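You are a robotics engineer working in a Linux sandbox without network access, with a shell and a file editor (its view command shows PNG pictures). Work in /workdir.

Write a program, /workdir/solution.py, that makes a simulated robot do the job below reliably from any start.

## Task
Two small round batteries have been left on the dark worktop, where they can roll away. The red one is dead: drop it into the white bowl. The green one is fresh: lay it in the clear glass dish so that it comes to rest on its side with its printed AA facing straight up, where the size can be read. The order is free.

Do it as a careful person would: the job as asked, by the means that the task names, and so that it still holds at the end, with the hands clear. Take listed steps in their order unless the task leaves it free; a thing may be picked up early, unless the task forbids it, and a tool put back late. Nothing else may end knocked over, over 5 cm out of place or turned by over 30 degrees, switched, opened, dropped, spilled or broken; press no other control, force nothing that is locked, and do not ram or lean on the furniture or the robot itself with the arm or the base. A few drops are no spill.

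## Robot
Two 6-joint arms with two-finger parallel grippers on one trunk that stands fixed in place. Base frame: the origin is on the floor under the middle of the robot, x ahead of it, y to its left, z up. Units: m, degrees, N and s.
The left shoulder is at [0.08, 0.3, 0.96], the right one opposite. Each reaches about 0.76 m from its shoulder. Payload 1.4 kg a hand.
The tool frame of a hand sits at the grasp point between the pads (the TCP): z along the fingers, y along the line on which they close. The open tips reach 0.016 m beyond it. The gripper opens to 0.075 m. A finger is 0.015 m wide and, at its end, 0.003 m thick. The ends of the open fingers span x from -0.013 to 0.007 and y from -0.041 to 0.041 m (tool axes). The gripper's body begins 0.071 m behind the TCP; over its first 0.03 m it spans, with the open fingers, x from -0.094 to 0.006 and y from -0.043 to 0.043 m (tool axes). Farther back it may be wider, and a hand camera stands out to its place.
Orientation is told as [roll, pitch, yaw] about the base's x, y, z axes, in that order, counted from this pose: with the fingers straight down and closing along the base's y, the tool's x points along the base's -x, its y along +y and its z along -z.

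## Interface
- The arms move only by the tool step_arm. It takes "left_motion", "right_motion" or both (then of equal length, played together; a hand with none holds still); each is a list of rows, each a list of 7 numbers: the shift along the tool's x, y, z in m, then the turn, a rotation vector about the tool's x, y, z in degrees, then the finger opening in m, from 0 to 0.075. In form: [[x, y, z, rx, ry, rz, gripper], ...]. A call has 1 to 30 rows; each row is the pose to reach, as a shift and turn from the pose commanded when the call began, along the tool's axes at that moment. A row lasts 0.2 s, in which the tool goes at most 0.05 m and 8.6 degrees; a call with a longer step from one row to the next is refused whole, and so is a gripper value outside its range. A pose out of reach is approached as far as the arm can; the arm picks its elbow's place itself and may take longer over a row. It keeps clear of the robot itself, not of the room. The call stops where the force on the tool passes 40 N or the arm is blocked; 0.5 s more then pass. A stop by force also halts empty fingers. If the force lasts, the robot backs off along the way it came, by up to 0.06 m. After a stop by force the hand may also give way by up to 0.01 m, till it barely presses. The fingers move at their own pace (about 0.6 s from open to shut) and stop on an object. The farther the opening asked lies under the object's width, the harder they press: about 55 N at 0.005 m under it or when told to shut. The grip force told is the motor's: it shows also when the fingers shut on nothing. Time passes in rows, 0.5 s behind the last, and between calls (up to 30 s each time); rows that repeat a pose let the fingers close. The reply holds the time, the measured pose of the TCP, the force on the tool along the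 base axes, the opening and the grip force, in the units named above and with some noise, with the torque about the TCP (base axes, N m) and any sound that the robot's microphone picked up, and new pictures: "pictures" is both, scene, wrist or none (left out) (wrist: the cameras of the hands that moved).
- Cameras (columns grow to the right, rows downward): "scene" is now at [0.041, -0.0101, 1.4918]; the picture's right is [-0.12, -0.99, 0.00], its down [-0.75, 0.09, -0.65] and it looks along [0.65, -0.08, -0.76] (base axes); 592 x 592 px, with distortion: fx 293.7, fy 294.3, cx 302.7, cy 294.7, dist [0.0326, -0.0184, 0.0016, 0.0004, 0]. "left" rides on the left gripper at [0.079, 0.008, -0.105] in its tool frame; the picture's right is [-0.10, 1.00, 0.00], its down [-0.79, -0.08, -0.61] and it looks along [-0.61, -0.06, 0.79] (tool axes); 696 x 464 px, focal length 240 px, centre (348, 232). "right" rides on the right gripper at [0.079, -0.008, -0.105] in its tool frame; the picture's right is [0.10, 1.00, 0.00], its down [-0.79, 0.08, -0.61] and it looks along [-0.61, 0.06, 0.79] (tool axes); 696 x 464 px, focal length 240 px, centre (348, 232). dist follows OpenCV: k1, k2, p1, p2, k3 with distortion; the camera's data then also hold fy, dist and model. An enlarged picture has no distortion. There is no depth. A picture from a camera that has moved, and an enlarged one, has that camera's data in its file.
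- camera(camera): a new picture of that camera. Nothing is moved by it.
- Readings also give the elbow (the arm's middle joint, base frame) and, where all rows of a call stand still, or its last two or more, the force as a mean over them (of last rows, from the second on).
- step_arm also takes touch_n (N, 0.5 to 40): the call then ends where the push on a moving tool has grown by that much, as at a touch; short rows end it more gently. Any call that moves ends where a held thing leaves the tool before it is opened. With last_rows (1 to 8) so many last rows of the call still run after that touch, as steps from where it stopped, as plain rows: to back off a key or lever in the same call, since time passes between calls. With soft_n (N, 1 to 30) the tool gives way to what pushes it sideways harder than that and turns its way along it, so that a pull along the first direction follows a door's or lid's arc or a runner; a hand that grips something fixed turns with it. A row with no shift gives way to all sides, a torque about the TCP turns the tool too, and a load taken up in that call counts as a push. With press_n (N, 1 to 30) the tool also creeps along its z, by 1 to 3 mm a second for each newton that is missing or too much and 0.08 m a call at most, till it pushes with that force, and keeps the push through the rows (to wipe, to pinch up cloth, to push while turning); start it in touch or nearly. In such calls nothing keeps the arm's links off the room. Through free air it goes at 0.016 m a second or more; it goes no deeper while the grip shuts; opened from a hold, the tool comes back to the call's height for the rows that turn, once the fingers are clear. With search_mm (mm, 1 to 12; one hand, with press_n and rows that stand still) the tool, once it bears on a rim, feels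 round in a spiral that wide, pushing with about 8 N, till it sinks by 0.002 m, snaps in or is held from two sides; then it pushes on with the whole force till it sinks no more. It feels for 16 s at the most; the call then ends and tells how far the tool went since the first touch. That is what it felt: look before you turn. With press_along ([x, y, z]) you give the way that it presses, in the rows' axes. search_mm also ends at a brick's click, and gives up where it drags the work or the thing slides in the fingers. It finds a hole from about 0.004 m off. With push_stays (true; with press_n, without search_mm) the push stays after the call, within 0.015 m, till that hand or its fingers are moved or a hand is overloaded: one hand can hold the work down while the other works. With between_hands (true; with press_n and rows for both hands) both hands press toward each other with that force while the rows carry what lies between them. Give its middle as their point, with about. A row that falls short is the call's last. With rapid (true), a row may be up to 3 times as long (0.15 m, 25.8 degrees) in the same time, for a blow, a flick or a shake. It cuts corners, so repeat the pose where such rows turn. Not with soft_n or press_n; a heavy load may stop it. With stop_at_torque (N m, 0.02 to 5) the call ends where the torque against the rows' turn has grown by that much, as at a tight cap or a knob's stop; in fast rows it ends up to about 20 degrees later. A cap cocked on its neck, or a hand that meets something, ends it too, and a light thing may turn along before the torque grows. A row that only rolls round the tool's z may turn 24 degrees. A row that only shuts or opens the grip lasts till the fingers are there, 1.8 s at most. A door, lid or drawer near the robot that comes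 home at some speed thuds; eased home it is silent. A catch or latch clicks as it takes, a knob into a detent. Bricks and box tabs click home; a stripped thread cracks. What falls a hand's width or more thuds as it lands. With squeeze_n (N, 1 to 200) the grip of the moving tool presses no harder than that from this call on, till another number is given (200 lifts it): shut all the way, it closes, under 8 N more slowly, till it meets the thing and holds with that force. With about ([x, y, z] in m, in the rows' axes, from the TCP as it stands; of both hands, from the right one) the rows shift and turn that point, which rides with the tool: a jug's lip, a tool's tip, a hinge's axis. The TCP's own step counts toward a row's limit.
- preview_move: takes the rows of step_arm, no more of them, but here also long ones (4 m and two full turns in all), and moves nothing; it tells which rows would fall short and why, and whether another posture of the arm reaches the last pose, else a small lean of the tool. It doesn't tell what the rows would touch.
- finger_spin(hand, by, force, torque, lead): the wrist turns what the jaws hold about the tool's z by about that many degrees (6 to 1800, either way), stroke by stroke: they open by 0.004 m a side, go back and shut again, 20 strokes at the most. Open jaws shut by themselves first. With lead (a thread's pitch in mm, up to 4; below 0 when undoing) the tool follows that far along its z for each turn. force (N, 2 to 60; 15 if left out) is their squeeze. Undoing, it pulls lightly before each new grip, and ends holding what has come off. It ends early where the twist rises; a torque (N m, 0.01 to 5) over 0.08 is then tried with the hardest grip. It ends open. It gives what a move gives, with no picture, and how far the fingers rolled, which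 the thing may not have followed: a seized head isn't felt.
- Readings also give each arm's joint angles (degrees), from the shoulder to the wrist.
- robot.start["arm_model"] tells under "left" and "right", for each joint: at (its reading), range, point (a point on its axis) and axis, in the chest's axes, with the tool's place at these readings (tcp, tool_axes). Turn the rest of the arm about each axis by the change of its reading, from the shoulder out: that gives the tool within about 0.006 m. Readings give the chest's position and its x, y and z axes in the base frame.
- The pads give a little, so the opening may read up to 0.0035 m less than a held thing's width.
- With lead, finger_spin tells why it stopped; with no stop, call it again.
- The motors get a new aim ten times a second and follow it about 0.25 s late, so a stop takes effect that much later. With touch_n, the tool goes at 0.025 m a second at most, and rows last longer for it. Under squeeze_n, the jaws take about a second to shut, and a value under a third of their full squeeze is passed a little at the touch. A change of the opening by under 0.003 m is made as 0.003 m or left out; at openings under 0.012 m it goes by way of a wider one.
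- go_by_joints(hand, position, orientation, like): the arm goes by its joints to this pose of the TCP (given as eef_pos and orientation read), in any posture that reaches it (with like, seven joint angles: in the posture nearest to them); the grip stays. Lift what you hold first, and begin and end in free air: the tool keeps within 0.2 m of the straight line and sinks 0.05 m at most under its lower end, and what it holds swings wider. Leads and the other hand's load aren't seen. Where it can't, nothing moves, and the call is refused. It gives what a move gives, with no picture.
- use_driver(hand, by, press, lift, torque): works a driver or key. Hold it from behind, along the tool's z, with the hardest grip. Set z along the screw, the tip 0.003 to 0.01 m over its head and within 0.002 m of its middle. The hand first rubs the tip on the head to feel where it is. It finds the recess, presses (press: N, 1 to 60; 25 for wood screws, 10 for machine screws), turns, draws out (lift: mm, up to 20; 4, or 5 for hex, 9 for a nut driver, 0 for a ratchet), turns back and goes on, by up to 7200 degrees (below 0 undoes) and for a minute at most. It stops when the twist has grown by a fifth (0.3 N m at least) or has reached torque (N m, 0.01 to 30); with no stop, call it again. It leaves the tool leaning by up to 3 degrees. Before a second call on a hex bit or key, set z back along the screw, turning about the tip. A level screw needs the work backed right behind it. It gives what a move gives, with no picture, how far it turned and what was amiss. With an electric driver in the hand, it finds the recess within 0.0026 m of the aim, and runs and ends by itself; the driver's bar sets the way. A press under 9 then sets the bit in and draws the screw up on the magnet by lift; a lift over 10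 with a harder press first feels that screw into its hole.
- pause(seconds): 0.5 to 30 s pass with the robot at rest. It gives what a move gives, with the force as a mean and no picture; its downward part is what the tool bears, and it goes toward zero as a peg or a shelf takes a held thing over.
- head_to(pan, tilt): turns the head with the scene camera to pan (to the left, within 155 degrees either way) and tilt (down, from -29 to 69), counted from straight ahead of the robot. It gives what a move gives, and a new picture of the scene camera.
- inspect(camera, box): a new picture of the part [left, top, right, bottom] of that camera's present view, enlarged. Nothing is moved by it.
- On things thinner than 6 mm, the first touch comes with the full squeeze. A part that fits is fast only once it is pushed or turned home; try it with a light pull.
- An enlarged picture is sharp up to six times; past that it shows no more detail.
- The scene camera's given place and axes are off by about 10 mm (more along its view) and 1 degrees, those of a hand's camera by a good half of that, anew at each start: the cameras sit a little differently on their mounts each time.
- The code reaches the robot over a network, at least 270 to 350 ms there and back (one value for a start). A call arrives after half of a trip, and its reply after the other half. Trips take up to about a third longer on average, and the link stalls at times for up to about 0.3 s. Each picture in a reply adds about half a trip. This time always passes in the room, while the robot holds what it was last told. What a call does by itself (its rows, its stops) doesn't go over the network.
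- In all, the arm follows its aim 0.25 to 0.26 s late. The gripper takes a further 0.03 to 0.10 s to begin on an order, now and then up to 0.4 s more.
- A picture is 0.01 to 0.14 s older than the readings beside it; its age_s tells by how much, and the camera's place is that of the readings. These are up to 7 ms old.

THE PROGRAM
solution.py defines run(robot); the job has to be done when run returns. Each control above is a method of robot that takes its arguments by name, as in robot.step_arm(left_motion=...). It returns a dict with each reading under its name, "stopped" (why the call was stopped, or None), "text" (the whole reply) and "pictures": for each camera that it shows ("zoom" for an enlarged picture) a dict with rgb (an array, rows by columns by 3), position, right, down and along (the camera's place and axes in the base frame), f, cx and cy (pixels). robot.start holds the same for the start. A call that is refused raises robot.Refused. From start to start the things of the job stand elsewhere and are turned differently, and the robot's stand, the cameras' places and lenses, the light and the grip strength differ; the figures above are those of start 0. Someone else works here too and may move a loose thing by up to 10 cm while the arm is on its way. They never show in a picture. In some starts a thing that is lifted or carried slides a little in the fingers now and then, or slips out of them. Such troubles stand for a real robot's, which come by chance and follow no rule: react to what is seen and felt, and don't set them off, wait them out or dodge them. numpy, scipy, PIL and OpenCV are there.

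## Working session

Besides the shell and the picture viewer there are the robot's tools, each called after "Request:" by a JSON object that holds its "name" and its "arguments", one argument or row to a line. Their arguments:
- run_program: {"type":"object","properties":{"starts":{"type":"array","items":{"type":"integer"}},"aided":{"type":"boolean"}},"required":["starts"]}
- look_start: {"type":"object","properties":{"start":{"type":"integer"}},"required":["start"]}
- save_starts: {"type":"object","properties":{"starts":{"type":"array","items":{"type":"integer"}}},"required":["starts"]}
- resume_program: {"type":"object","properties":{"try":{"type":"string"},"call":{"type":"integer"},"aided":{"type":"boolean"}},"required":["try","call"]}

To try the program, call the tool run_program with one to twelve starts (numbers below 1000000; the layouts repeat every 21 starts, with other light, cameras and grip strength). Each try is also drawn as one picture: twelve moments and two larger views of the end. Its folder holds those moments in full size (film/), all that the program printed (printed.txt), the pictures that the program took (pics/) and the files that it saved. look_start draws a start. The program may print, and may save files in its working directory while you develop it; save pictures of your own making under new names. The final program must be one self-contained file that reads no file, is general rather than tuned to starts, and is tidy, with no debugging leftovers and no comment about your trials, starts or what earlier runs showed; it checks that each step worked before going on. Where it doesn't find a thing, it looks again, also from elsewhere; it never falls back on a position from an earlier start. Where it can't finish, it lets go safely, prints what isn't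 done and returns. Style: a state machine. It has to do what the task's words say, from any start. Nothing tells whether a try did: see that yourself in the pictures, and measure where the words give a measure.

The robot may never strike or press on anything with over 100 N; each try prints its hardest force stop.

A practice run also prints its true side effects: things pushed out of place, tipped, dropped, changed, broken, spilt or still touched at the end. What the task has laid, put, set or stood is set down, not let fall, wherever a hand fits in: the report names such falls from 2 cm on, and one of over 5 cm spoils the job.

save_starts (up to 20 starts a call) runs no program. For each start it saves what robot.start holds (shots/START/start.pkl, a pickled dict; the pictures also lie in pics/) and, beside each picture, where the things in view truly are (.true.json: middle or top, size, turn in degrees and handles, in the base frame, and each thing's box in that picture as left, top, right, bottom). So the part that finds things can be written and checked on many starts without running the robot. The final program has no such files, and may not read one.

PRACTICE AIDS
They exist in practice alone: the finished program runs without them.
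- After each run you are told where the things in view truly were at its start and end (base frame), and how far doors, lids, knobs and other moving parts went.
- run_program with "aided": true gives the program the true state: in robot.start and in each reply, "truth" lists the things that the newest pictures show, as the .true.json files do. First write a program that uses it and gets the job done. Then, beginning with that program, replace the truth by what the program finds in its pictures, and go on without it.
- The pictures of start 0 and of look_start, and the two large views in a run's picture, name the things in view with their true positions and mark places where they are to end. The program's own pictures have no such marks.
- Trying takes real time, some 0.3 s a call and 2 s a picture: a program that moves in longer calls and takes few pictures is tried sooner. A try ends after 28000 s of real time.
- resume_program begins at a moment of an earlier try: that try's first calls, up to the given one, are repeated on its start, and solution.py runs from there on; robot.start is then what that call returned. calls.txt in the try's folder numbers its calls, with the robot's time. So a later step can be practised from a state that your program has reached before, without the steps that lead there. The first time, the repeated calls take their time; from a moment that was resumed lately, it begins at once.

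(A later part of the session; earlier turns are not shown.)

```bash
cd /workdir; cat dev/p7_job.py dev/debug.py dev/bench.py
```

```text
# ---------------------------------------------------------------- the job

HEAD_POSES = ((0, 52), (15, 48), (-15, 48), (0, 60))
CALIBRATION_POSES = ((10, 75), (-10, 80), (28, 80), (0, 90), (-25, 70))    # inward yaw and tilt of the hand
LOOKOUTS = ((0.46, 0.3), (0.46, 0.1), (0.54, 0.2))                          # ahead and to the hand's own side
MOST_PLANS = 30


class State(Enum):
    PREPARE = auto()
    SURVEY = auto()
    SEARCH = auto()
    PLAN = auto()
    APPROACH = auto()
    GRASP = auto()
    CARRY = auto()
    RELEASE = auto()
    WITHDRAW = auto()
    FINISH = auto()
    END = auto()


class Job:
    """The state machine: each state is the method of that name and returns the next state."""

    def __init__(self, robot):
        self.robot, self.head, self.scene = robot, Head(robot), Scene()
        self.hands = [Hand(robot, name) for name in SIDE]
        self.head_poses = list(HEAD_POSES)
        self.surveyed = {}          # the batteries as the head last saw them
        self.legible = False        # whether the green one's print was read, not just presumed
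        self.cross_check = None     # a colour, and the gap between the head's and the hand's sighting of it
        self.failed = []            # grasps that came to nothing
        self.plans = self.searches = self.cross_checks = 0
        self.colour = self.planner = self.chosen = self.hand = self.held = self.place = None
        self.slant = 0.0            # how far from level the readings put a battery that lies level

    def run(self):
        state = State.PREPARE
        while state is not State.END:
            if VERBOSE: print("==", state.name, self.colour); report(self)  # DEV
            state = getattr(self, state.name.lower())()

    # ------------------------------------------------------------ states

    def prepare(self):
        for hand in self.hands:
            hand.rise(WORKTOP + 0.13)
            self.calibrate(hand)
            self.park(hand)
        return State.SURVEY

    def survey(self):
        scene = self.scene
        view = self.head.turn(*self.head_poses[0])
        bare, scene.inland = bare_worktop(view)
        for vessel in scene.vessels.values():
            vessel.centre = vessel.find(view)
        earlier = self.surveyed
        self.surveyed = {colour: self.find_battery(self.head, view, colour) for colour in scene.batteries}
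        if self.cross_check:
            self.align_hand(earlier)
        scene.batteries = dict(self.surveyed)
        if any(vessel.centre is None for vessel in scene.vessels.values()):
            return State.SEARCH
        scene.map_clutter(view, bare)
        return State.PLAN if all(scene.batteries.values()) else State.SEARCH

    def search(self):
        """Looks for what the head missed: with the hands' cameras from above, then with the head turned."""
        self.searches += 1
        batteries = self.scene.batteries
        located = all(vessel.centre is not None for vessel in self.scene.vessels.values())
        for hand in self.hands if located else ():
            for ahead, aside in LOOKOUTS:
                if not all(batteries.values()):
                    point = np.array([ahead, SIDE[hand.name] * aside, WORKTOP + 0.16])
                    hand.follow([hand.reach.lean_in(point, hand_axes(bearing(point - hand.reach.base), 10))])
                    view = hand.look()
                    for colour in batteries:
                        batteries[colour] = batteries[colour] or self.find_battery(hand, view, colour)
            self.park(hand)
        if located and all(batteries.values()):
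            return State.PLAN
        self.head_poses.append(self.head_poses.pop(0))
        if self.searches < len(HEAD_POSES):
            return State.SURVEY
        return State.PLAN if located else State.FINISH

    def plan(self):
        self.plans += 1
        for colour, battery in self.scene.batteries.items():
            if battery and not self.done(colour) and self.plans <= MOST_PLANS:
                self.colour, self.planner = colour, Planner(self.scene, self.hands, colour)
                self.chosen = self.planner.best_grasp(battery, self.failed)
                if self.chosen:
                    if self.hand and self.hand is not self.chosen.hand:
                        self.park(self.hand)
                    self.hand = self.chosen.hand
                    return State.APPROACH
        return State.FINISH

    def approach(self):
        """Hovers over the battery and makes sure that it and the vessels are where the plan has them."""
        hand, expected = self.hand, self.scene.batteries[self.colour]
        hand.opening = self.chosen.opening
        if not hand.follow(self.planner.path(hand, expected.centre, self.grasp_axes(expected), 0.085)):
            return self.fail()
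        if self.vessel_moved():
            return State.WITHDRAW
        battery = self.sight(hand, self.colour, expected)
        if not battery:
            return self.fail()
        battery = self.on_floor(battery)
        gap = (expected.centre - battery.centre) * [1, 1, 0]
        if np.linalg.norm(gap) < 0.013:
            hand.shift_readings(gap)
            battery.centre = battery.centre + gap
            rolled = self.colour == "green" and abs(wrap(battery.roll() - expected.roll())) > 12
            return State.PLAN if rolled or battery.axis @ expected.axis < 0.98 else State.GRASP
        if expected is self.surveyed[self.colour] and self.cross_checks < 5:
            self.cross_check = self.colour, gap
            self.cross_checks += 1
            return State.WITHDRAW
        return State.PLAN

    def grasp(self):
        """Goes down in stages, guided by the hand's camera, shuts the fingers and checks what they hold."""
        hand, battery = self.hand, self.scene.batteries[self.colour]
        for stage, lift in enumerate((0.035, 0.012, 0.0005, 0.0005, 0.0005)):
            target, axes = battery.centre + lift * UP, self.grasp_axes(battery)
            if stage > 2 and np.linalg.norm(target - hand.point) < 0.0015:
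                break
            if not hand.settle(target, axes, 0.001 + lift / 6, 3) or hand.point[2] > target[2] + 0.006:
                return self.fail()
            seen = self.sight(hand, self.colour, battery) if lift > 0.01 or self.chosen.opening == WIDE else None
            if seen and np.linalg.norm(seen.centre - battery.centre) > 0.012:
                return self.fail()
            battery = seen or battery
            if VERBOSE: print("  in tool", np.round(hand.axes.T @ (battery.centre - hand.point) * 1000, 1), seen is not None)  # DEV
        battery = self.on_floor(battery)
        self.slant = np.degrees(np.arcsin(hand.axes[2, 1]))
        hand.relax(hand.lag())
        hand.grip(0.0, squeeze_n=15)
        hand.grip(0.0)
        self.held = Battery(PINCH, hand.axes.T @ battery.axis, hand.axes.T @ battery.face)
        if not self.holding():
            hand.grip(self.chosen.opening)
            return self.fail()
        return State.CARRY

    def carry(self):
        """Goes in short legs; after each, checks the hold and the vessels and chooses the place anew."""
        hand = self.hand
        if not hand.rise(hand.point[2] + 0.02):
            return State.RELEASE if self.holding() else self.fail()
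        for _ in range(12):
            if not self.holding():
                return State.WITHDRAW
            self.sight_held()
            self.place, cost = self.planner.best_place(hand, self.held, hand.point)
            if VERBOSE: print("  place", self.place.point, np.round(yaw_and_tilt(self.place.axes), 1), round(cost, 2), "roll", round(roll_of(self.place.axes @ self.held.axis, self.place.axes @ self.held.face), 1))  # DEV
            swing = wrap(yaw_and_tilt(self.place.axes)[0] - yaw_and_tilt(hand.axes)[0])
            if np.linalg.norm((self.place.point - hand.point)[:2]) < 0.012 and abs(swing) < 10:
                break
            path = self.planner.path(hand, *self.place, 0.03, self.held.spine() - PINCH)
            hand.rise(path[0][0][2] - 0.015)
            hand.follow(path if len(path) < 13 else path[:8], stride=0.02)
            if self.vessel_moved():
                self.planner = Planner(self.scene, self.hands, self.colour)
        return State.RELEASE

    def release(self):
        """Lowers the battery till it lies on the floor (in the bowl, till just above it) and lets go."""
        hand, (point, axes) = self.hand, self.place
        if self.chosen.opening == WIDE:
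            axes = turn(np.cross(axes[:, 1], UP), self.slant) @ axes
        dropping = self.scene.vessels["red"].holds(point)
        above = point + (0.0 if dropping else 0.009) * UP
        hand.settle(above + 0.012 * UP, axes, 0.004, 2)
        hand.settle(above, axes, 0.003, 2)
        if not self.holding():
            return State.WITHDRAW
        if hand.point[2] > above[2] + 0.01:
            return State.CARRY
        if not dropping:
            self.touch_down(axes)
        if VERBOSE: self.sight_held(); report(self)  # DEV
        self.scene.batteries[self.colour] = Battery(hand.point, hand.axes @ self.held.axis, hand.axes @ self.held.face)
        hand.grip(hand.width + 0.014)
        if VERBOSE: self.sight(hand, self.colour, self.scene.batteries[self.colour]); report(self)  # DEV
        self.failed.clear()
        return State.WITHDRAW

    def withdraw(self):
        self.held = None
        self.park(self.hand)
        return State.SURVEY

    def finish(self):
        if self.hand:
            self.park(self.hand)
        if not self.done("red"):
            print("Not done: the red battery was not seen lying in the white bowl.")
        if not self.done("green"):
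            print("Not done: the green battery was not seen lying in the glass dish with its AA up.")
        return State.END

    # ------------------------------------------------------------ checks

    def done(self, colour):
        battery = self.scene.batteries[colour]
        if not battery or not self.scene.vessels[colour].holds(battery.centre):
            return False
        return colour == "red" or (self.legible and abs(battery.roll()) < TOLERANCE)

    def fail(self):
        self.failed.append(self.chosen)
        return State.WITHDRAW

    def holding(self):
        size = 2 * HALF_LENGTH if self.chosen.opening == WIDE else 2 * RADIUS
        return -0.006 < self.hand.width - size < 0.004

    def vessel_moved(self):
        view, moved = self.head.look(), False
        for vessel in self.scene.vessels.values():
            centre = vessel.find(view, within=0.13)
            if centre is not None and np.linalg.norm(centre - vessel.centre) > 0.012:
                vessel.centre, moved = centre, True
        return moved

    # ------------------------------------------------------------ looking

    def calibrate(self, hand):
        """Holds the fingertips up before the wall, at another spot if they do not stand out from it."""
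        side, sightings = SIDE[hand.name], []
        for yaw, tilt in CALIBRATION_POSES:
            hand.follow([hand.reach.lean_in(np.array([0.42, side * 0.25, WORKTOP + 0.245]), hand_axes(-side * yaw, tilt))])
            sightings.append(hand.sight_fingertips())
            if VERBOSE: print("  calibrate", hand.name, sightings[-1][0] * 1000, sightings[-1][1])  # DEV
            if sightings[-1][1] > 0.72:
                break
        hand.camera_error = max(sightings, key=lambda sighting: sighting[1])[0]

    def find_battery(self, camera, view, colour):
        """Enlarges each patch of the colour on the worktop, and the battery's last place, till it shows."""
        scene, last = self.scene, self.scene.batteries[colour]
        places = [view.on_level(np.argwhere(blob).mean(0)[::-1], WORKTOP + RADIUS)
                  for blob in colour_blobs(view, colour, 1)]
        places = [place for place in places if abs(place[1]) < 0.55 and place[0] < 0.8 and scene.inland[cells(place)] > 0]
        for place in places[:4] + ([last.centre] if last else []):
            zoom = camera.look(place)
            battery = self.seen_in_bowl(zoom) if colour == "red" else None
            battery = battery or sight_battery(zoom, colour, Battery(place, last.axis if last else heading(0.0)),
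                                               scene.level(place))
            if battery:
                return self.with_face(zoom, colour, battery, last)
        return None

    def seen_in_bowl(self, view):
        """The red battery, if red shows within the bowl's rim."""
        bowl = self.scene.vessels["red"]
        for blob in colour_blobs(view, "red", 3)[:3]:
            at_rim = view.on_level(np.argwhere(blob).mean(0)[::-1], WORKTOP + bowl.height)
            area = blob.sum() * (np.linalg.norm(at_rim - view.position) / view.f[0]) ** 2
            if area > 3e-5 and bowl.centre is not None and np.linalg.norm(at_rim[:2] - bowl.centre) < bowl.radius + 0.002:
                return Battery(np.r_[bowl.centre, self.scene.level(bowl.centre)], heading(0.0))
        return None

    def sight(self, hand, colour, expected):
        view = hand.look(expected.centre)
        battery = sight_battery(view, colour, expected)
        return battery and self.with_face(view, colour, battery, expected)

    def with_face(self, view, colour, battery, last):
        """Reads where the AA faces; if no print shows, what was last believed stands where it may be true."""
        battery.face = UP
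        if colour == "green":
            battery.face, self.legible = read_label(view, battery)
            if not self.legible and last and last.axis @ battery.axis > 0.9 and last.face @ battery.face > 0.3:
                battery.face = last.face
            if VERBOSE: print("     roll", round(battery.roll(), 1), self.legible)  # DEV
        return battery

    def sight_held(self):
        """Measures how the green battery sits between the fingers."""
        hand = self.hand
        if self.colour == "green" and self.chosen.opening == WIDE:
            expected = Battery(hand.point, hand.axes @ self.held.axis, hand.axes @ self.held.face)
            battery = self.sight(hand, "green", expected)
            if battery and np.linalg.norm(battery.centre - hand.point) < 0.012:
                self.held = Battery(hand.axes.T @ (battery.centre - hand.position),
                                    hand.axes.T @ battery.axis, hand.axes.T @ battery.face)
                if VERBOSE: print("  held", np.round((self.held.centre - PINCH) * 1000, 1), self.held.axis, np.round(np.degrees(np.arctan2(self.held.face[0], -self.held.face[2])), 1))  # DEV

    def align_hand(self, earlier):
        """If a battery lay still while head and hand saw it in different places, the gap is the readings' error."""
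        (colour, gap), self.cross_check = self.cross_check, None
        before, now = earlier[colour], self.surveyed[colour]
        if now and np.linalg.norm(now.centre - before.centre) < 0.004:
            self.hand.shift_readings(gap)
            if VERBOSE: print("  offset", self.hand.name, self.hand.offset)  # DEV

    def on_floor(self, battery):
        """Corrects the hand's height reading, so that this lying battery is at its floor's level."""
        shift = (self.scene.level(battery.centre) - battery.centre[2]) * UP
        self.hand.shift_readings(shift)
        self.scene.batteries[self.colour] = Battery(battery.centre + shift, battery.axis, battery.face)
        if VERBOSE: print("  offset", self.hand.name, self.hand.offset)  # DEV
        return self.scene.batteries[self.colour]

    # ------------------------------------------------------------ moving

    def grasp_axes(self, battery):
        axes = hand_axes(bearing(battery.axis) + self.chosen.turn, self.chosen.tilt)
        if self.chosen.opening == WIDE:
            axes = turn_between(axes[:, 1], battery.axis * np.sign(battery.axis @ axes[:, 1])) @ axes
        return axes

    def touch_down(self, axes):
        """Steps down till the hand stalls twice running, then takes the strain off."""
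        hand, stalls, lag = self.hand, 0, self.hand.lag()
        for _ in range(12):
            before = hand.point
            if not hand.step_to(before - 0.0025 * UP, axes):
                return
            sunk = before[2] - hand.point[2]
            stalls = stalls + 1 if sunk < 0.0007 else 0
            if sunk > 0.0018:
                lag = hand.lag()
            if stalls == 2:
                break
        hand.relax(lag)

    def park(self, hand):
        side = SIDE[hand.name]
        hand.rise(WORKTOP + 0.12)
        hand.opening = WIDE
        hand.follow([hand.reach.lean_in(np.array([0.27, side * 0.46, WORKTOP + 0.195]), hand_axes(side * 40, 25))])


def run(robot):
    Job(robot).run()


# DEV harness
import sys, traceback, time
VERBOSE = True
np.set_printoptions(precision=3, suppress=True, linewidth=250)
class Spy:
    def __init__(s, r): s.r = r; s.start = r.start; s.Refused = r.Refused; s.truth = r.start.get('truth'); s.n = 0
    def __getattr__(s, n):
        def f(**k):
            o = getattr(s.r, n)(**k); s.n += 1
            if o.get('truth'): s.truth = o['truth']
            if n in ('camera', 'inspect', 'head_to'): print('     #', s.n, n, k.get('camera'))
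            if 'sound' in o.get('text', '').lower() or 'heard' in o.get('text', '').lower(): print('     SOUND', [l for l in o['text'].splitlines() if 'sound' in l.lower() or 'heard' in l.lower()])
            return o
        return f
def report(job):
    for t in job.robot.truth or []:
        if t['name'] == 'aa battery': print('      truth', t['centre'], t['yaw'], 'tilt', t['tilt'], t['foot_top_z'])
_run = run
def run(robot):
    out = sys.stdout; sys.stdout = open('log.txt', 'w', buffering=1)
    try:
        job = Job(Spy(robot)); job.run()
        g = job.scene.batteries['green']
        print('plans', job.plans, 'done', job.done('red'), job.done('green'), 'roll', g and round(float(g.roll()), 1), file=out)
    except Exception: traceback.print_exc(file=out)
    sys.stdout.close(); sys.stdout = out

def run(robot):
    out = sys.stdout; sys.stdout = open('log.txt', 'w', buffering=1)
    try: bench(Spy(robot), out)
    except Exception: traceback.print_exc(file=out)
    sys.stdout.close(); sys.stdout = out

def bench(robot, out):
    job = Job(robot); job.prepare(); job.survey()
    job.colour='green'; h = job.hand = job.hands[1]; sc = job.scene
    b = sc.batteries['green']
    job.planner = Planner(sc, job.hands, 'green')
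    sw = min((90,-90), key=lambda s: abs(h.reach.off_radial(b.centre, bearing(b.axis)+s)))
    c = job.planner.stance_costs(h, np.tile(b.centre,(len(TILTS),1)), np.full(len(TILTS), bearing(b.axis)+sw), TILTS, WIDE)
    job.chosen = Grasp(h, sw, TILTS[c.argmin()], WIDE)
    for _ in range(4):
        s = job.approach()
        if s is State.GRASP: break
        if s is State.WITHDRAW: job.withdraw(); job.survey()
    D = np.r_[sc.vessels['green'].centre, sc.level(sc.vessels['green'].centre)]
    def tr():
        return min([t for t in robot.truth if t['name']=='aa battery'], key=lambda t: np.linalg.norm(t['centre']-h.point))
    k = 0
    for rep in range(6):
      for variant in VARIANTS:
        for _ in range(3):
            if job.grasp() is State.CARRY: break
            print('grasp failed', file=out); h.opening = WIDE; h.rise(h.point[2]+0.04)
            sc.batteries['green'] = job.sight(h, 'green', sc.batteries['green']) or sc.batteries['green']
        else: return
        h.rise(h.point[2]+0.02); job.sight_held()
        tilt = (5, 28, 15, 15, 40, 5)[rep] ; k += 1
        yaw = bearing(D - h.reach.base) + (0, 20, -20)[k % 3]
        axes = hand_axes(yaw, tilt)
        if h.reach.margin(D, axes) < 4: tilt += 12; axes = hand_axes(yaw, tilt)
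        path = job.planner.path(h, D, axes, 0.03, job.held.spine() - PINCH); h.rise(path[0][0][2] - 0.015); h.follow(path, stride=0.02)
        axes = turn(np.cross(axes[:, 1], UP), job.slant) @ axes
        if 'q' in variant: h.grip(0.0, squeeze_n=3)
        h.step_to(D + 0.012*UP, axes)
        print('VARIANT', variant)
        stalls = 0
        for _ in range(14):
            z = h.point[2]; h.nudge(-0.0025*UP)
            stalls = stalls + 1 if z - h.point[2] < 0.0007 else 0
            if stalls == 2: break
        zc = h.point[2]; n = 0
        if variant[0] == 'u':
            while h.point[2] < zc + {'1': 0.0008, '2': 0.0025}[variant[1]] and n < 16: h.nudge(0.002*UP); n += 1
        else:
            h.grip(0.0, squeeze_n=1); h.nudge(-0.003*UP); h.shift_joints(-h.lag())
        h.grip(0.0)
        e = Battery(h.point, h.axes @ job.held.axis, h.axes @ job.held.face)
        b0 = job.sight(h, 'green', e); t0 = tr(); p0 = h.point; l0 = job.legible; lag = (h.aim[0]-h.position)*1000
        h.grip(h.width + 0.014)
        b1 = job.sight(h, 'green', e); t1 = tr(); l1 = job.legible
        print(f"{variant:3s} t{tilt} n{n} lag {lag[2]:.1f} zc {(zc-D[2])*1000:.1f} up {(p0[2]-zc)*1000:.1f} mv", np.round((h.point-p0)*1000,1), 'droll', round(wrap(b1.roll()-b0.roll()),1) if b0 and b1 and l0 and l1 else None, 'T', t0['centre'][2], t0['tilt'], t1['tilt'], np.round((np.array(t1['centre'])-t0['centre'])*1000), file=out)
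        sc.batteries['green'] = b1 or e
        h.opening = WIDE; h.rise(h.point[2]+0.03)
        job.chosen = Grasp(h, sw, min(tilt, 28) if h.reach.margin(D, hand_axes(yaw, min(tilt, 28))) > 4 else tilt, WIDE)
VARIANTS = ['u1', 'u2', 'u1q', 't']
```

```bash
cd /workdir; cat runs/011_start22/printed.txt runs/012_start22/printed.txt runs/012_start28/printed.txt; ls runs/012_start28 | head; grep -n STOP runs/012*/log.txt | head -5; nproc
```

```text
s   tilt 5 lagz -0.7 z 1.1 handmove [-0.3  0.  -1.6] droll -0.6 truth 0.918 11 13 [-1.  0. -1.]
sb  tilt 28 lagz -3.1 z -1.3 handmove [1.9 1.8 0.6] droll 1.5 truth 0.919 12 13 [ 0.  0. -2.]
sq  tilt 15 lagz -11.1 z 1.3 handmove [ 0.3 -1.8  0.1] droll 30.5 truth 0.918 2 33 [-3.  2. -1.]
c   tilt 40 lagz -8.1 z 2.0 handmove [-1.6 -0.  -2.6] droll None truth 0.917 64 64 [0. 0. 0.]
cq  tilt 5 lagz -18.2 z 2.9 handmove [ 0.4  0.  -1.7] droll -4.7 truth 0.917 43 39 [0. 0. 0.]
s   tilt 15 lagz -4.0 z -1.8 handmove [0.8 1.  0.2] droll -52.7 truth 0.917 49 4 [7. 0. 0.]
sb  tilt 40 lagz -5.3 z -1.9 handmove [-0.1  0.9  0. ] droll None truth 0.917 16 13 [0. 0. 0.]
sq  tilt 5 lagz -10.8 z 2.8 handmove [-0.2 -0.2 -1.7] droll -5.4 truth 0.917 8 13 [1. 0. 0.]
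c   tilt 28 lagz -8.7 z 3.1 handmove [-2.1  0.7 -1.3] droll 1.5 truth 0.917 12 13 [0. 0. 0.]
cq  tilt 15 lagz -16.4 z 1.9 handmove [ 3.3 -2.1  0.2] droll 11.8 truth 0.917 2 13 [0. 3. 0.]
s   tilt 5 lagz -8.7 z 0.9 handmove [-0.1  0.2 -0.7] droll 43.2 truth 0.917 4 47 [-5.  2.  0.]
sb  tilt 28 lagz -2.8 z -2.3 handmove [1.2 1.7 0.2] droll 3.7 truth 0.918 62 64 [ 0. -2. -1.]
sq  tilt 15 lagz -11.1 z 4.1 handmove [-0.1  0.4 -2.8] droll None truth 0.917 56 111 [-7. -1.  0.]
c   tilt 40 lagz -4.2 z -1.1 handmove [2.8 0.8 1.1] droll None truth 0.919 142 141 [-1.  0. -2.]
cq  tilt 5 lagz -17.1 z 2.2 handmove [-0.2 -3.4  0.5] droll None truth 0.917 120 116 [0. 2. 0.]
s   tilt 15 lagz -1.1 z -1.3 handmove [ 1.4 -0.8  0.4] droll None truth 0.918 126 53 [ 9.  3. -1.]
sb  tilt 40 lagz -5.1 z 3.8 handmove [-0.   0.3 -0.3] droll None truth 0.919 79 92 [-1.  0. -2.]
sq  tilt 5 lagz -9.0 z 11.7 handmove [-0.5  0.6 -2.4] droll -0.6 truth 0.918 68 67 [ 0.  1. -1.]
c   tilt 28 lagz -2.8 z -2.5 handmove [1.  0.2 0.1] droll None truth 0.918 88 90 [ 0.  0. -1.]
grasp failed
u1  t5 n4 lag 6.7 zc 1.5 up 1.2 mv [-0.2 -0.3  2.9] droll -9.1 T 0.919 8 16 [ 1.  0. -2.]
u2  t5 n4 lag 4.5 zc 3.7 up 3.1 mv [-0.  -0.2  1.1] droll -1.2 T 0.921 11 13 [ 1.  1. -4.]
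u1q t5 n5 lag -1.7 zc -1.1 up 1.9 mv [ 0.2 -0.3  0.2] droll 0.4 T 0.919 14 13 [ 0.  0. -2.]
t   t5 n0 lag -0.3 zc 0.3 up 0.1 mv [ 0.  -0.4 -0. ] droll -0.2 T 0.917 12 13 [0. 1. 0.]
u1  t28 n6 lag 6.0 zc 1.7 up 2.7 mv [0.8 0.1 2.9] droll 0.1 T 0.919 14 14 [ 0.  0. -2.]
grasp failed
u2  t28 n4 lag 23.2 zc 10.6 up 3.2 mv [0.1 0.2 0.5] droll 0.5 T 0.926 17 17 [ 0.  1. -9.]
u1q t28 n5 lag 20.5 zc 0.1 up 1.9 mv [0.5 0.5 1.4] droll None T 0.918 12 13 [ 0.  0. -1.]
grasp failed
grasp failed
grasp failed
u1  t5 n4 lag 3.7 zc -2.3 up 4.1 mv [-0.   0.2  0.2] droll -7.9 T 0.921 34 40 [ 0.  0. -4.]
u2  t5 n6 lag -0.3 zc -1.8 up 3.7 mv [ 0.2 -0.8  0. ] droll -1.6 T 0.92 42 43 [ 0.  0. -3.]
u1q t5 n3 lag 2.1 zc -0.4 up 3.3 mv [ 0.3 -0.2  0. ] droll 90.6 T 0.92 37 50 [33. 10. -3.]
grasp failed
t   t5 n0 lag -1.0 zc 3.3 up 0.6 mv [-0.   0.2 -0. ] droll 4.6 T 0.918 17 13 [-1.  0. -1.]
u1  t28 n7 lag 0.6 zc -0.8 up 1.9 mv [0.  0.3 1.2] droll -2.6 T 0.92 10 8 [ 0.  0. -3.]
u2  t28 n7 lag 6.7 zc -0.3 up 2.6 mv [0.6 0.5 2.3] droll 3.3 T 0.92 10 12 [ 0.  1. -3.]
grasp failed
u1q t28 n4 lag 5.8 zc -0.1 up 1.3 mv [0.3 0.2 0.4] droll -2.6 T 0.919 14 12 [ 1.  0. -2.]
t   t28 n0 lag 0.7 zc 10.5 up -6.5 mv [ 0.1 -0.   0.1] droll 0.5 T 0.919 11 12 [ 0.  0. -2.]
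u1  t15 n7 lag 1.4 zc -0.8 up 1.2 mv [0.4 0.1 1.6] droll 68.1 T 0.918 1 65 [-7. -3. -1.]
u2  t15 n6 lag 7.5 zc -0.7 up 4.2 mv [-0.1  0.   1.9] droll 4.8 T 0.921 67 73 [-1. -1. -4.]
u1q t15 n3 lag -0.3 zc 11.2 up 1.5 mv [0.  0.3 0.1] droll 1.7 T 0.929 63 65 [  0.   0. -12.]
t   t15 n0 lag -0.3 zc -0.2 up 0.0 mv [-0.  0.  0.] droll -2.1 T 0.917 66 64 [0. 0. 0.]
u1  t15 n5 lag 7.4 zc -0.2 up 2.0 mv [ 0.4 -0.4  1. ] droll 0.1 T 0.919 66 66 [ 0.  0. -2.]
u2  t15 n6 lag -0.6 zc -0.3 up 3.0 mv [-0.1 -0.   0. ] droll 177.0 T 0.92 63 114 [-23.   0.  -3.]
u1q t15 n7 lag 1.2 zc 0.7 up 0.8 mv [1.  0.1 1.4] droll -8.6 T 0.918 109 117 [ 1.  1. -1.]
t   t15 n0 lag -0.2 zc -0.0 up 0.4 mv [ 2.1 -0.9  0.5] droll -1.4 T 0.918 114 116 [-2.  3. -1.]
u1  t40 n6 lag 3.8 zc 1.8 up 1.2 mv [0.9 0.3 1.6] droll None T 0.919 93 89 [-1.  0. -2.]
u2  t40 n11 lag 10.1 zc -0.9 up 3.8 mv [ 0.4 -0.1  0.5] droll -1.3 T 0.921 78 79 [ 1.  0. -4.]
grasp failed
grasp failed
grasp failed
calls.txt
film
film.png
log.txt
pics
printed.txt
solution.py
runs/012_start22/log.txt:408:STOP None ['right hand out of reach, approached as far as the arm can: row 19 (row 19: joint 4 at its end (1 is at the shoulder); short by 0.002 m and 7.0 degrees)']
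runs/012_start22/log.txt:518:STOP None ['right hand out of reach, approached as far as the arm can: row 13 (row 13: joint 4 at its end (1 is at the shoulder); short by 0.002 m and 8.0 degrees)']
runs/012_start22/log.txt:542:STOP None ['right hand out of reach, approached as far as the arm can: row 19 (row 19: joint 4 at its end (1 is at the shoulder); short by 0.001 m and 7.0 degrees)']
2
```

```bash
cd /workdir; grep -n "truth\|^==\|roll" runs/010_start22/log.txt | cut -c1-150 | awk 'NR>0' | grep -v "fit\|place" | tail -150 | grep -v "^.*roll" | head -150; cat shots/0/pics/*scene.true.json | head -60
```

```text
366:== RELEASE green
367:      truth [0.461, -0.32, 0.932] -94.0 tilt 42 [0.921, 0.942]
368:      truth [0.435, 0.178, 0.919] 152.0 tilt 143 [0.909, 0.929]
382:      truth [0.458, -0.32, 0.919] -93.0 tilt 42 [0.907, 0.93]
383:      truth [0.435, 0.178, 0.919] 152.0 tilt 143 [0.909, 0.929]
389:      truth [0.453, -0.319, 0.917] -94.0 tilt 3 [0.91, 0.925]
390:      truth [0.435, 0.178, 0.919] 152.0 tilt 143 [0.909, 0.929]
391:== WITHDRAW green
392:      truth [0.453, -0.319, 0.917] -94.0 tilt 3 [0.91, 0.925]
393:      truth [0.435, 0.178, 0.919] 152.0 tilt 143 [0.909, 0.929]
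396:== SURVEY green
397:      truth [0.453, -0.319, 0.917] -94.0 tilt 3 [0.91, 0.925]
398:      truth [0.435, 0.178, 0.919] 152.0 tilt 143 [0.909, 0.929]
409:== SEARCH green
410:      truth [0.453, -0.319, 0.917] -94.0 tilt 3 [0.91, 0.925]
411:      truth [0.435, 0.178, 0.919] 152.0 tilt 143 [0.909, 0.929]
425:== PLAN green
426:      truth [0.453, -0.319, 0.917] -94.0 tilt 3 [0.91, 0.925]
427:      truth [0.435, 0.178, 0.919] 152.0 tilt 143 [0.909, 0.929]
429:== APPROACH green
430:      truth [0.453, -0.319, 0.917] -94.0 tilt 3 [0.91, 0.925]
431:      truth [0.435, 0.178, 0.919] 152.0 tilt 143 [0.909, 0.929]
440:== PLAN green
441:      truth [0.453, -0.319, 0.917] -94.0 tilt 3 [0.91, 0.925]
442:      truth [0.435, 0.178, 0.919] 152.0 tilt 143 [0.909, 0.929]
444:== APPROACH green
445:      truth [0.453, -0.319, 0.917] -94.0 tilt 3 [0.91, 0.925]
446:      truth [0.435, 0.178, 0.919] 152.0 tilt 143 [0.909, 0.929]
455:== GRASP green
456:      truth [0.453, -0.319, 0.917] -94.0 tilt 3 [0.91, 0.925]
457:      truth [0.435, 0.178, 0.919] 152.0 tilt 143 [0.909, 0.929]
476:== CARRY green
477:      truth [0.449, -0.32, 0.917] -93.0 tilt 16 [0.908, 0.926]
478:      truth [0.435, 0.178, 0.919] 152.0 tilt 143 [0.909, 0.929]
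492:== RELEASE green
493:      truth [0.462, -0.121, 0.936] -34.0 tilt 15 [0.926, 0.947]
494:      truth [0.435, 0.178, 0.919] 152.0 tilt 143 [0.909, 0.929]
502:      truth [0.466, -0.12, 0.92] -33.0 tilt 16 [0.909, 0.931]
503:      truth [0.435, 0.178, 0.919] 152.0 tilt 143 [0.909, 0.929]
509:      truth [0.464, -0.119, 0.912] -33.0 tilt 14 [0.904, 0.921]
510:      truth [0.435, 0.178, 0.919] 152.0 tilt 143 [0.909, 0.929]
511:== WITHDRAW green
512:      truth [0.464, -0.119, 0.912] -33.0 tilt 14 [0.904, 0.921]
513:      truth [0.435, 0.178, 0.919] 152.0 tilt 143 [0.909, 0.929]
516:== SURVEY green
517:      truth [0.464, -0.119, 0.912] -33.0 tilt 14 [0.904, 0.921]
518:      truth [0.435, 0.178, 0.919] 152.0 tilt 143 [0.909, 0.929]
527:== PLAN green
528:      truth [0.464, -0.119, 0.912] -33.0 tilt 14 [0.904, 0.921]
529:      truth [0.435, 0.178, 0.919] 152.0 tilt 143 [0.909, 0.929]
531:== APPROACH green
532:      truth [0.464, -0.119, 0.912] -33.0 tilt 14 [0.904, 0.921]
533:      truth [0.435, 0.178, 0.919] 152.0 tilt 143 [0.909, 0.929]
542:== PLAN green
543:      truth [0.464, -0.119, 0.912] -33.0 tilt 14 [0.904, 0.921]
544:      truth [0.435, 0.178, 0.919] 152.0 tilt 143 [0.909, 0.929]
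546:== APPROACH green
547:      truth [0.464, -0.119, 0.912] -33.0 tilt 14 [0.904, 0.921]
548:      truth [0.435, 0.178, 0.919] 152.0 tilt 143 [0.909, 0.929]
557:== GRASP green
558:      truth [0.464, -0.119, 0.912] -33.0 tilt 14 [0.904, 0.921]
559:      truth [0.435, 0.178, 0.919] 152.0 tilt 143 [0.909, 0.929]
583:== CARRY green
584:      truth [0.463, -0.119, 0.912] -33.0 tilt 13 [0.903, 0.921]
585:      truth [0.435, 0.178, 0.919] 152.0 tilt 143 [0.909, 0.929]
603:== RELEASE green
604:      truth [0.46, -0.117, 0.936] -63.0 tilt 6 [0.927, 0.944]
605:      truth [0.435, 0.178, 0.919] 152.0 tilt 143 [0.909, 0.929]
621:      truth [0.459, -0.116, 0.913] -63.0 tilt 6 [0.905, 0.921]
622:      truth [0.435, 0.178, 0.919] 152.0 tilt 143 [0.909, 0.929]
628:      truth [0.46, -0.115, 0.912] -63.0 tilt 15 [0.903, 0.921]
629:      truth [0.435, 0.178, 0.919] 152.0 tilt 143 [0.909, 0.929]
630:== WITHDRAW green
631:      truth [0.46, -0.115, 0.912] -63.0 tilt 15 [0.903, 0.921]
632:      truth [0.435, 0.178, 0.919] 152.0 tilt 143 [0.909, 0.929]
635:== SURVEY green
636:      truth [0.46, -0.115, 0.912] -63.0 tilt 15 [0.903, 0.921]
637:      truth [0.435, 0.178, 0.919] 152.0 tilt 143 [0.909, 0.929]
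646:== PLAN green
647:      truth [0.46, -0.115, 0.912] -63.0 tilt 15 [0.903, 0.921]
648:      truth [0.435, 0.178, 0.919] 152.0 tilt 143 [0.909, 0.929]
650:== APPROACH green
651:      truth [0.46, -0.115, 0.912] -63.0 tilt 15 [0.903, 0.921]
652:      truth [0.435, 0.178, 0.919] 152.0 tilt 143 [0.909, 0.929]
661:== GRASP green
662:      truth [0.46, -0.115, 0.912] -63.0 tilt 15 [0.903, 0.921]
663:      truth [0.435, 0.178, 0.919] 152.0 tilt 143 [0.909, 0.929]
695:== CARRY green
696:      truth [0.461, -0.116, 0.912] -63.0 tilt 13 [0.903, 0.921]
697:      truth [0.435, 0.178, 0.919] 152.0 tilt 143 [0.909, 0.929]
725:== RELEASE green
726:      truth [0.476, -0.315, 0.935] -93.0 tilt 40 [0.925, 0.946]
727:      truth [0.435, 0.178, 0.919] 152.0 tilt 143 [0.909, 0.929]
745:      truth [0.477, -0.316, 0.917] -94.0 tilt 40 [0.907, 0.928]
746:      truth [0.435, 0.178, 0.919] 152.0 tilt 143 [0.909, 0.929]
752:      truth [0.477, -0.316, 0.917] -93.0 tilt 39 [0.907, 0.927]
753:      truth [0.435, 0.178, 0.919] 152.0 tilt 143 [0.909, 0.929]
754:== WITHDRAW green
755:      truth [0.477, -0.316, 0.917] -93.0 tilt 39 [0.907, 0.927]
756:      truth [0.435, 0.178, 0.919] 152.0 tilt 143 [0.909, 0.929]
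759:== SURVEY green
760:      truth [0.477, -0.316, 0.917] -93.0 tilt 39 [0.907, 0.927]
761:      truth [0.435, 0.178, 0.919] 152.0 tilt 143 [0.909, 0.929]
772:== SEARCH green
773:      truth [0.477, -0.316, 0.917] -93.0 tilt 39 [0.907, 0.927]
774:      truth [0.435, 0.178, 0.919] 152.0 tilt 143 [0.909, 0.929]
785:== PLAN green
786:      truth [0.477, -0.316, 0.917] -93.0 tilt 39 [0.907, 0.927]
787:      truth [0.435, 0.178, 0.919] 152.0 tilt 143 [0.909, 0.929]
789:== APPROACH green
790:      truth [0.477, -0.316, 0.917] -93.0 tilt 39 [0.907, 0.927]
791:      truth [0.435, 0.178, 0.919] 152.0 tilt 143 [0.909, 0.929]
800:== PLAN green
801:      truth [0.477, -0.316, 0.917] -93.0 tilt 39 [0.907, 0.927]
802:      truth [0.435, 0.178, 0.919] 152.0 tilt 143 [0.909, 0.929]
803:== FINISH green
804:      truth [0.477, -0.316, 0.917] -93.0 tilt 39 [0.907, 0.927]
805:      truth [0.435, 0.178, 0.919] 152.0 tilt 143 [0.909, 0.929]
{"time_s": 0.0, "things": [{"name": "aa battery", "centre": [0.597, -0.011, 0.912], "size": [0.05, 0.014, 0.015], "yaw": -85.0, "tilt": 0, "foot_top_z": [0.905, 0.919], "box": [273, 280, 291, 287]}, {"name": "glass dish", "top": [0.539, -0.312, 0.91], "size": [0.091, 0.091], "yaw": 112.0}, {"name": "aa battery", "centre": [0.443, 0.003, 0.912], "size": [0.05, 0.014, 0.015], "yaw": -140.0, "tilt": 0, "foot_top_z": [0.905, 0.919], "box": [272, 322, 290, 338]}, {"name": "bowl", "top": [0.485, 0.251, 0.912], "size": [0.061, 0.061], "yaw": -5.0}, {"name": "white breakfast bowl", "centre": [0.485, 0.251, 0.936], "size": [0.144, 0.14, 0.063], "yaw": -5.0, "tilt": 0, "foot_top_z": [0.905, 0.968], "box": [135, 289, 202, 345]}, {"name": "glass dish", "centre": [0.539, -0.312, 0.928], "size": [0.164, 0.156, 0.046], "yaw": 112.0, "tilt": 0, "foot_top_z": [0.905, 0.951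], "box": [367, 258, 417, 309]}, {"name": "coffee tally sheet", "centre": [0.56, -0.475, 0.905], "corners": [[0.429, -0.585, 0.905], [0.699, -0.575, 0.905], [0.691, -0.365, 0.906], [0.421, -0.375, 0.905]], "top_z": 0.906, "own_corners": [[0.421, -0.375, 0.905], [0.429, -0.585, 0.905], [0.699, -0.575, 0.905], [0.691, -0.365, 0.906]], "lies_open": 1.0, "box": [396, 244, 483, 321]}, {"name": "pen", "centre": [0.578, -0.449, 0.909], "size": [0.142, 0.012, 0.01], "yaw": -165.0, "tilt": 56, "foot_top_z": [0.901, 0.917], "box": [422, 258, 438, 270]}, {"name": "oven temperature dial", "centre": [0.369, 0.63, 0.805], "handles": [[0.366, 0.63, 0.805]], "moves": "turns", "axis": [1.0, 0.0, 0.0], "pivot": [0.38, 0.63, 0.805], "now": -0.0, "shut_open": [0.0, 260.0], "box": [5, 405, 31, 418]}, {"name": "mild coffee pod", "centre": [0.667, -0.112, 0.922], "size": [0.039, 0.039, 0.026], "yaw": 176.0, "tilt": 0, "foot_top_z": [0.909, 0.935], "box": [308, 254, 321, 264]}, {"name": "drip grid", "centre": [0.723, -0.275, 0.925], "size": [0.1, 0.085, 0.004], "yaw": -90.0, "tilt": 0, "foot_top_z": [0.923, 0.927], "box": [346, 232, 385, 254]}, {"name": "red onion", "centre": [0.497, -0.667, 0.963], "size": [0.057, 0.057, 0.053], "yaw": -50.0, "tilt": 47, "foot_top_z": [0.916, 1.01], "box": [530, 263, 558, 285]}, {"name": "cutlery drawer", "centre": [0.618, -0.015, 0.792], "handles": [[0.357, -0.015, 0.801]], "moves": "slides", "axis": [-1.0, 0.0, 0.0], "now": 0.0, "shut_open": [0.0, 0.44], "box": [81, 353, 485, 405]}, {"name": "mild coffee pod", "centre": [0.666, -0.057, 0.922], "size": [0.039, 0.039, 0.026], "yaw": 178.0, "tilt": 0, "foot_top_z": [0.909, 0.935], "box": [289, 256, 303, 266]}, {"name": "red onion", "centre": [0.464, -0.712, 0.947], "size": [0.063, 0.063, 0.058], "yaw": 155.0, "tilt":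 40, "foot_top_z": [0.898, 0.996], "box": [549, 273, 582, 292]}]}
```

```bash
cd /workdir; sed -n '754,806p' runs/010_start22/log.txt | cut -c1-170; cat /tmp/plan.py; cp /tmp/plan.py dev/plan_test.py; cat dev/util.py dev/mont.py
```

```text
== WITHDRAW green
      truth [0.477, -0.316, 0.917] -93.0 tilt 39 [0.907, 0.927]
      truth [0.435, 0.178, 0.919] 152.0 tilt 143 [0.909, 0.929]
    r 545.0 12 [ 477.  -315.9 1025.8] q [-2.11 34.04 45.71 85.65 89.52 -2.62] lag [-0.15 -0.34  0.05 -0.05 -0.24 -0.12] play [-1.  -0.6 -1.   1.  -1.  -1. ] [-3.0, 0.1, -
    r 547.9 10 [ 272.2 -460.5 1100. ] q [-36.39  -8.13  81.79  81.31  91.98   3.37] lag [-0.55 -0.34  0.25  0.16 -0.68 -0.58] play [-1. -1.  1.  1. -1. -1.] [2.0, 0.8, 0.
== SURVEY green
      truth [0.477, -0.316, 0.917] -93.0 tilt 39 [0.907, 0.927]
      truth [0.435, 0.178, 0.919] 152.0 tilt 143 [0.909, 0.929]
     # 261 head_to None
     vessel white bowl [0.456 0.204] 0.83 old 0.74
     vessel glass dish [ 0.48 -0.32] 0.55 old 0.49
     # 262 inspect scene
     # 263 inspect scene
     fit green [ 459.3 -314.1  922.7] -95.4 0.0 0.46 False
     fit green [ 460.7 -331.9  918.8] -94.9 0.001 0.43 True
     # 264 inspect scene
     fit green [ 459.9 -314.4  921.7] -95.2 -0.0 0.5 False
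     fit green [ 484.  -321.3  908.5] -92.3 -0.002 0.04 True
== SEARCH green
      truth [0.477, -0.316, 0.917] -93.0 tilt 39 [0.907, 0.927]
      truth [0.435, 0.178, 0.919] 152.0 tilt 143 [0.909, 0.929]
    l 556.3 10 [ 458.   300.7 1061. ] q [-0.04 24.7  52.22 83.18 90.32  0.63] lag [ 0.03  1.06 -1.42  0.75 -0.33 -0.63] play [ 1.  1. -1.  1. -1. -1.] [-5.6, 0.4, -3.7] 0
     # 266 camera left
    l 559.5 8 [ 459.2  100.9 1063.2] q [26.4  34.82 36.56 84.21 89.74  0.09] lag [ 0.17  0.53 -0.16  0.03  0.26 -0.09] play [ 1.   1.  -1.   1.  -0.9 -1. ] [5.4, -3.2, 4.
     # 268 camera left
     # 269 inspect left
     fit green [ 437.2 -320.6  903.8] 79.8 0.007 0.55 False
label 155.0 0.0
     roll 118.1 False
    l 565.7 15 [ 269.3  459.8 1099. ] q [-36.83  -8.91  82.73  81.01  91.55   2.88] lag [-0.1   0.44 -0.69  0.43 -0.25 -0.09] play [-1.   0.7 -1.   1.  -1.  -1. ] [-2.1, 
    r 567.0 2 [ 271.7 -460.5 1099.8] q [-36.47  -8.14  81.82  81.38  91.94   3.3 ] lag [-0.47 -0.33  0.21  0.08 -0.64 -0.52] play [-1. -1.  1.  1. -1. -1.] [1.8, 0.2, 1.9
== PLAN green
      truth [0.477, -0.316, 0.917] -93.0 tilt 39 [0.907, 0.927]
      truth [0.435, 0.178, 0.919] 152.0 tilt 143 [0.909, 0.929]
  grasp ('right', -90, np.float64(-2.5), 0.068) 6.42 22
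== APPROACH green
      truth [0.477, -0.316, 0.917] -93.0 tilt 39 [0.907, 0.927]
      truth [0.435, 0.178, 0.919] 152.0 tilt 143 [0.909, 0.929]
    r 571.7 15 [ 434.8 -321.9  987.5] q [-4.18 30.71 60.34 84.4  89.92  6.5 ] lag [ 0.16  0.56 -0.29 -0.24 -0.19 -0.29] play [ 1.   1.  -1.   0.4 -1.  -1. ] [-5.1, 0.9, -
     # 273 camera scene
     vessel white bowl [0.456 0.204] 0.84 old 0.84
     vessel glass dish [ 0.48 -0.32] 0.47 old 0.47
     # 274 inspect right
     fit green [ 472.9 -310.6  912.6] -89.1 -0.009 0.89 False
label -32 0.04115693683545941
     roll 1.7 True
== PLAN green
      truth [0.477, -0.316, 0.917] -93.0 tilt 39 [0.907, 0.927]
      truth [0.435, 0.178, 0.919] 152.0 tilt 143 [0.909, 0.929]
== FINISH green
      truth [0.477, -0.316, 0.917] -93.0 tilt 39 [0.907, 0.927]
      truth [0.435, 0.178, 0.919] 152.0 tilt 143 [0.909, 0.929]
    r 578.8 5 [ 437.5 -321.2 1020.3] q [-4.01 27.76 56.8  85.87 89.98  6.41] lag [-0.02 -0.88  0.19 -0.27 -0.26 -0.2 ] play [ 1. -1. -1.  1. -1. -1.] [-2.0, -0.5, -2.6] 0
exec(open('/workdir/solution.py').read()); exec(open('/workdir/dev/util.py').read())
class R: pass
import time
VERBOSE=False
for s in range(21):
    st=pickle.load(open(f'/workdir/shots/{s}/start.pkl','rb')); r=R(); r.start=st
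    T=json.load(open(glob.glob(f'/workdir/shots/{s}/pics/*scene*.true.json')[0])); T=T if isinstance(T,list) else T['things']
    hands=[Hand(r,n) for n in SIDE]; sc=Scene(); v=View(st['pictures']['scene'])
    bare,sc.inland=bare_worktop(v,0.905)
    try:
        sc.vessels['red'].centre=np.array([t for t in T if t['name']=='white breakfast bowl'][0]['centre'][:2])
        sc.vessels['green'].centre=np.array([t for t in T if t['name']=='glass dish' and 'centre' in t][0]['centre'][:2])
    except IndexError: print(s,'missing'); continue
    for t in T:
        if t['name']=='aa battery':
            l,tp,rr,bt=t['box']; crop=v.rgb[tp:bt+1,l:rr+1]; c='green' if (crop[...,1]-crop[...,0]).max()>(crop[...,0]-crop[...,1]).max() else 'red'
            ax=heading(t['yaw']); sc.batteries[c]=Battery(np.array(t['centre']),ax,turn(ax,45)@UP)
    sc.clutter=(AREA[...,0]>0.70)
    out=[]
    for c in ('red','green'):
        b=sc.batteries[c]
        if b is None: out.append(c+' none'); continue
        t0=time.time(); pl=Planner(sc,hands,c); t1=time.time()-t0
        for it in range(5):
            g=pl.best_grasp(b,[])
            if g is None: out.append(c+' NO GRASP'); break
            ax=hand_axes(bearing(b.axis)+g.turn,g.tilt); held=Battery(PINCH,ax.T@b.axis,ax.T@b.face)
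            p,cost=pl.best_place(g.hand,held,b.centre)
            c0=pl.stance_costs(g.hand,b.centre[None],np.array([bearing(b.axis)+g.turn]),np.array([g.tilt]),g.opening)[0]
            out.append(f"{c[0]}:{g.hand.name[0]}{'E' if g.opening==WIDE else 'A'} {g.tilt:.0f}({c0:.1f})>{yaw_and_tilt(p.axes)[1]:.0f}{'*' if sc.vessels[c].holds(p.point) else np.round(p.point[:2],2)}({cost:.1f})")
            b=Battery(p.point,p.axes@held.axis,p.axes@held.face)
            if sc.vessels[c].holds(p.point) and (c=='red' or abs(b.roll())<7): break
        if c=='red': sc.batteries[c]=None
    print(s,len(pl.spots),f'{t1:.1f}s',' | '.join(out))
import pickle,glob,sys,os,json
sys.path.insert(0,'/workdir/dev')
from mont import mont
np.set_printoptions(precision=4,suppress=True,linewidth=200)
def draw(view,pts,col=(0,255,255),im=None,g=0.7):
    if im is None: im=(255*(view.rgb[...,::-1]/255.)**g).astype(np.uint8).copy()
    for u in view.project(pts).reshape(-1,2):
        if view.shows(u): cv2.circle(im,(int(round(u[0]*8)),int(round(u[1]*8))),8,col,-1,cv2.LINE_AA,3)
    return im
def picview(path):
    d=json.load(open(path[:-4]+'.json')); d['rgb']=cv2.imread(path)[...,::-1]; return View(d)
import sys,pickle,cv2,numpy as np,glob
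def load(f):
    if f.endswith('.png'): return cv2.imread(f)
    o=pickle.load(open(f,'rb')); return list(o['pictures'].values())[0]['rgb'][...,::-1].copy()
def mont(ims,cols,out,scale=1,gamma=1):
    H=max(i.shape[0] for i in ims); W=max(i.shape[1] for i in ims)
    ims=[cv2.copyMakeBorder(i,0,H-i.shape[0],0,W-i.shape[1],0) for i in ims]
    while len(ims)%cols: ims.append(ims[0]*0)
    m=np.vstack([np.hstack(ims[k:k+cols]) for k in range(0,len(ims),cols)])
    if gamma!=1: m=(255*(m/255.)**gamma).astype(np.uint8)
    if scale!=1: m=cv2.resize(m,None,fx=scale,fy=scale,interpolation=cv2.INTER_AREA)
    cv2.imwrite(out,m)
if __name__=='__main__':
    mont([load(f) for f in sys.argv[4:]],int(sys.argv[1]),'/workdir/pics/a.png',float(sys.argv[2]),float(sys.argv[3]))
```

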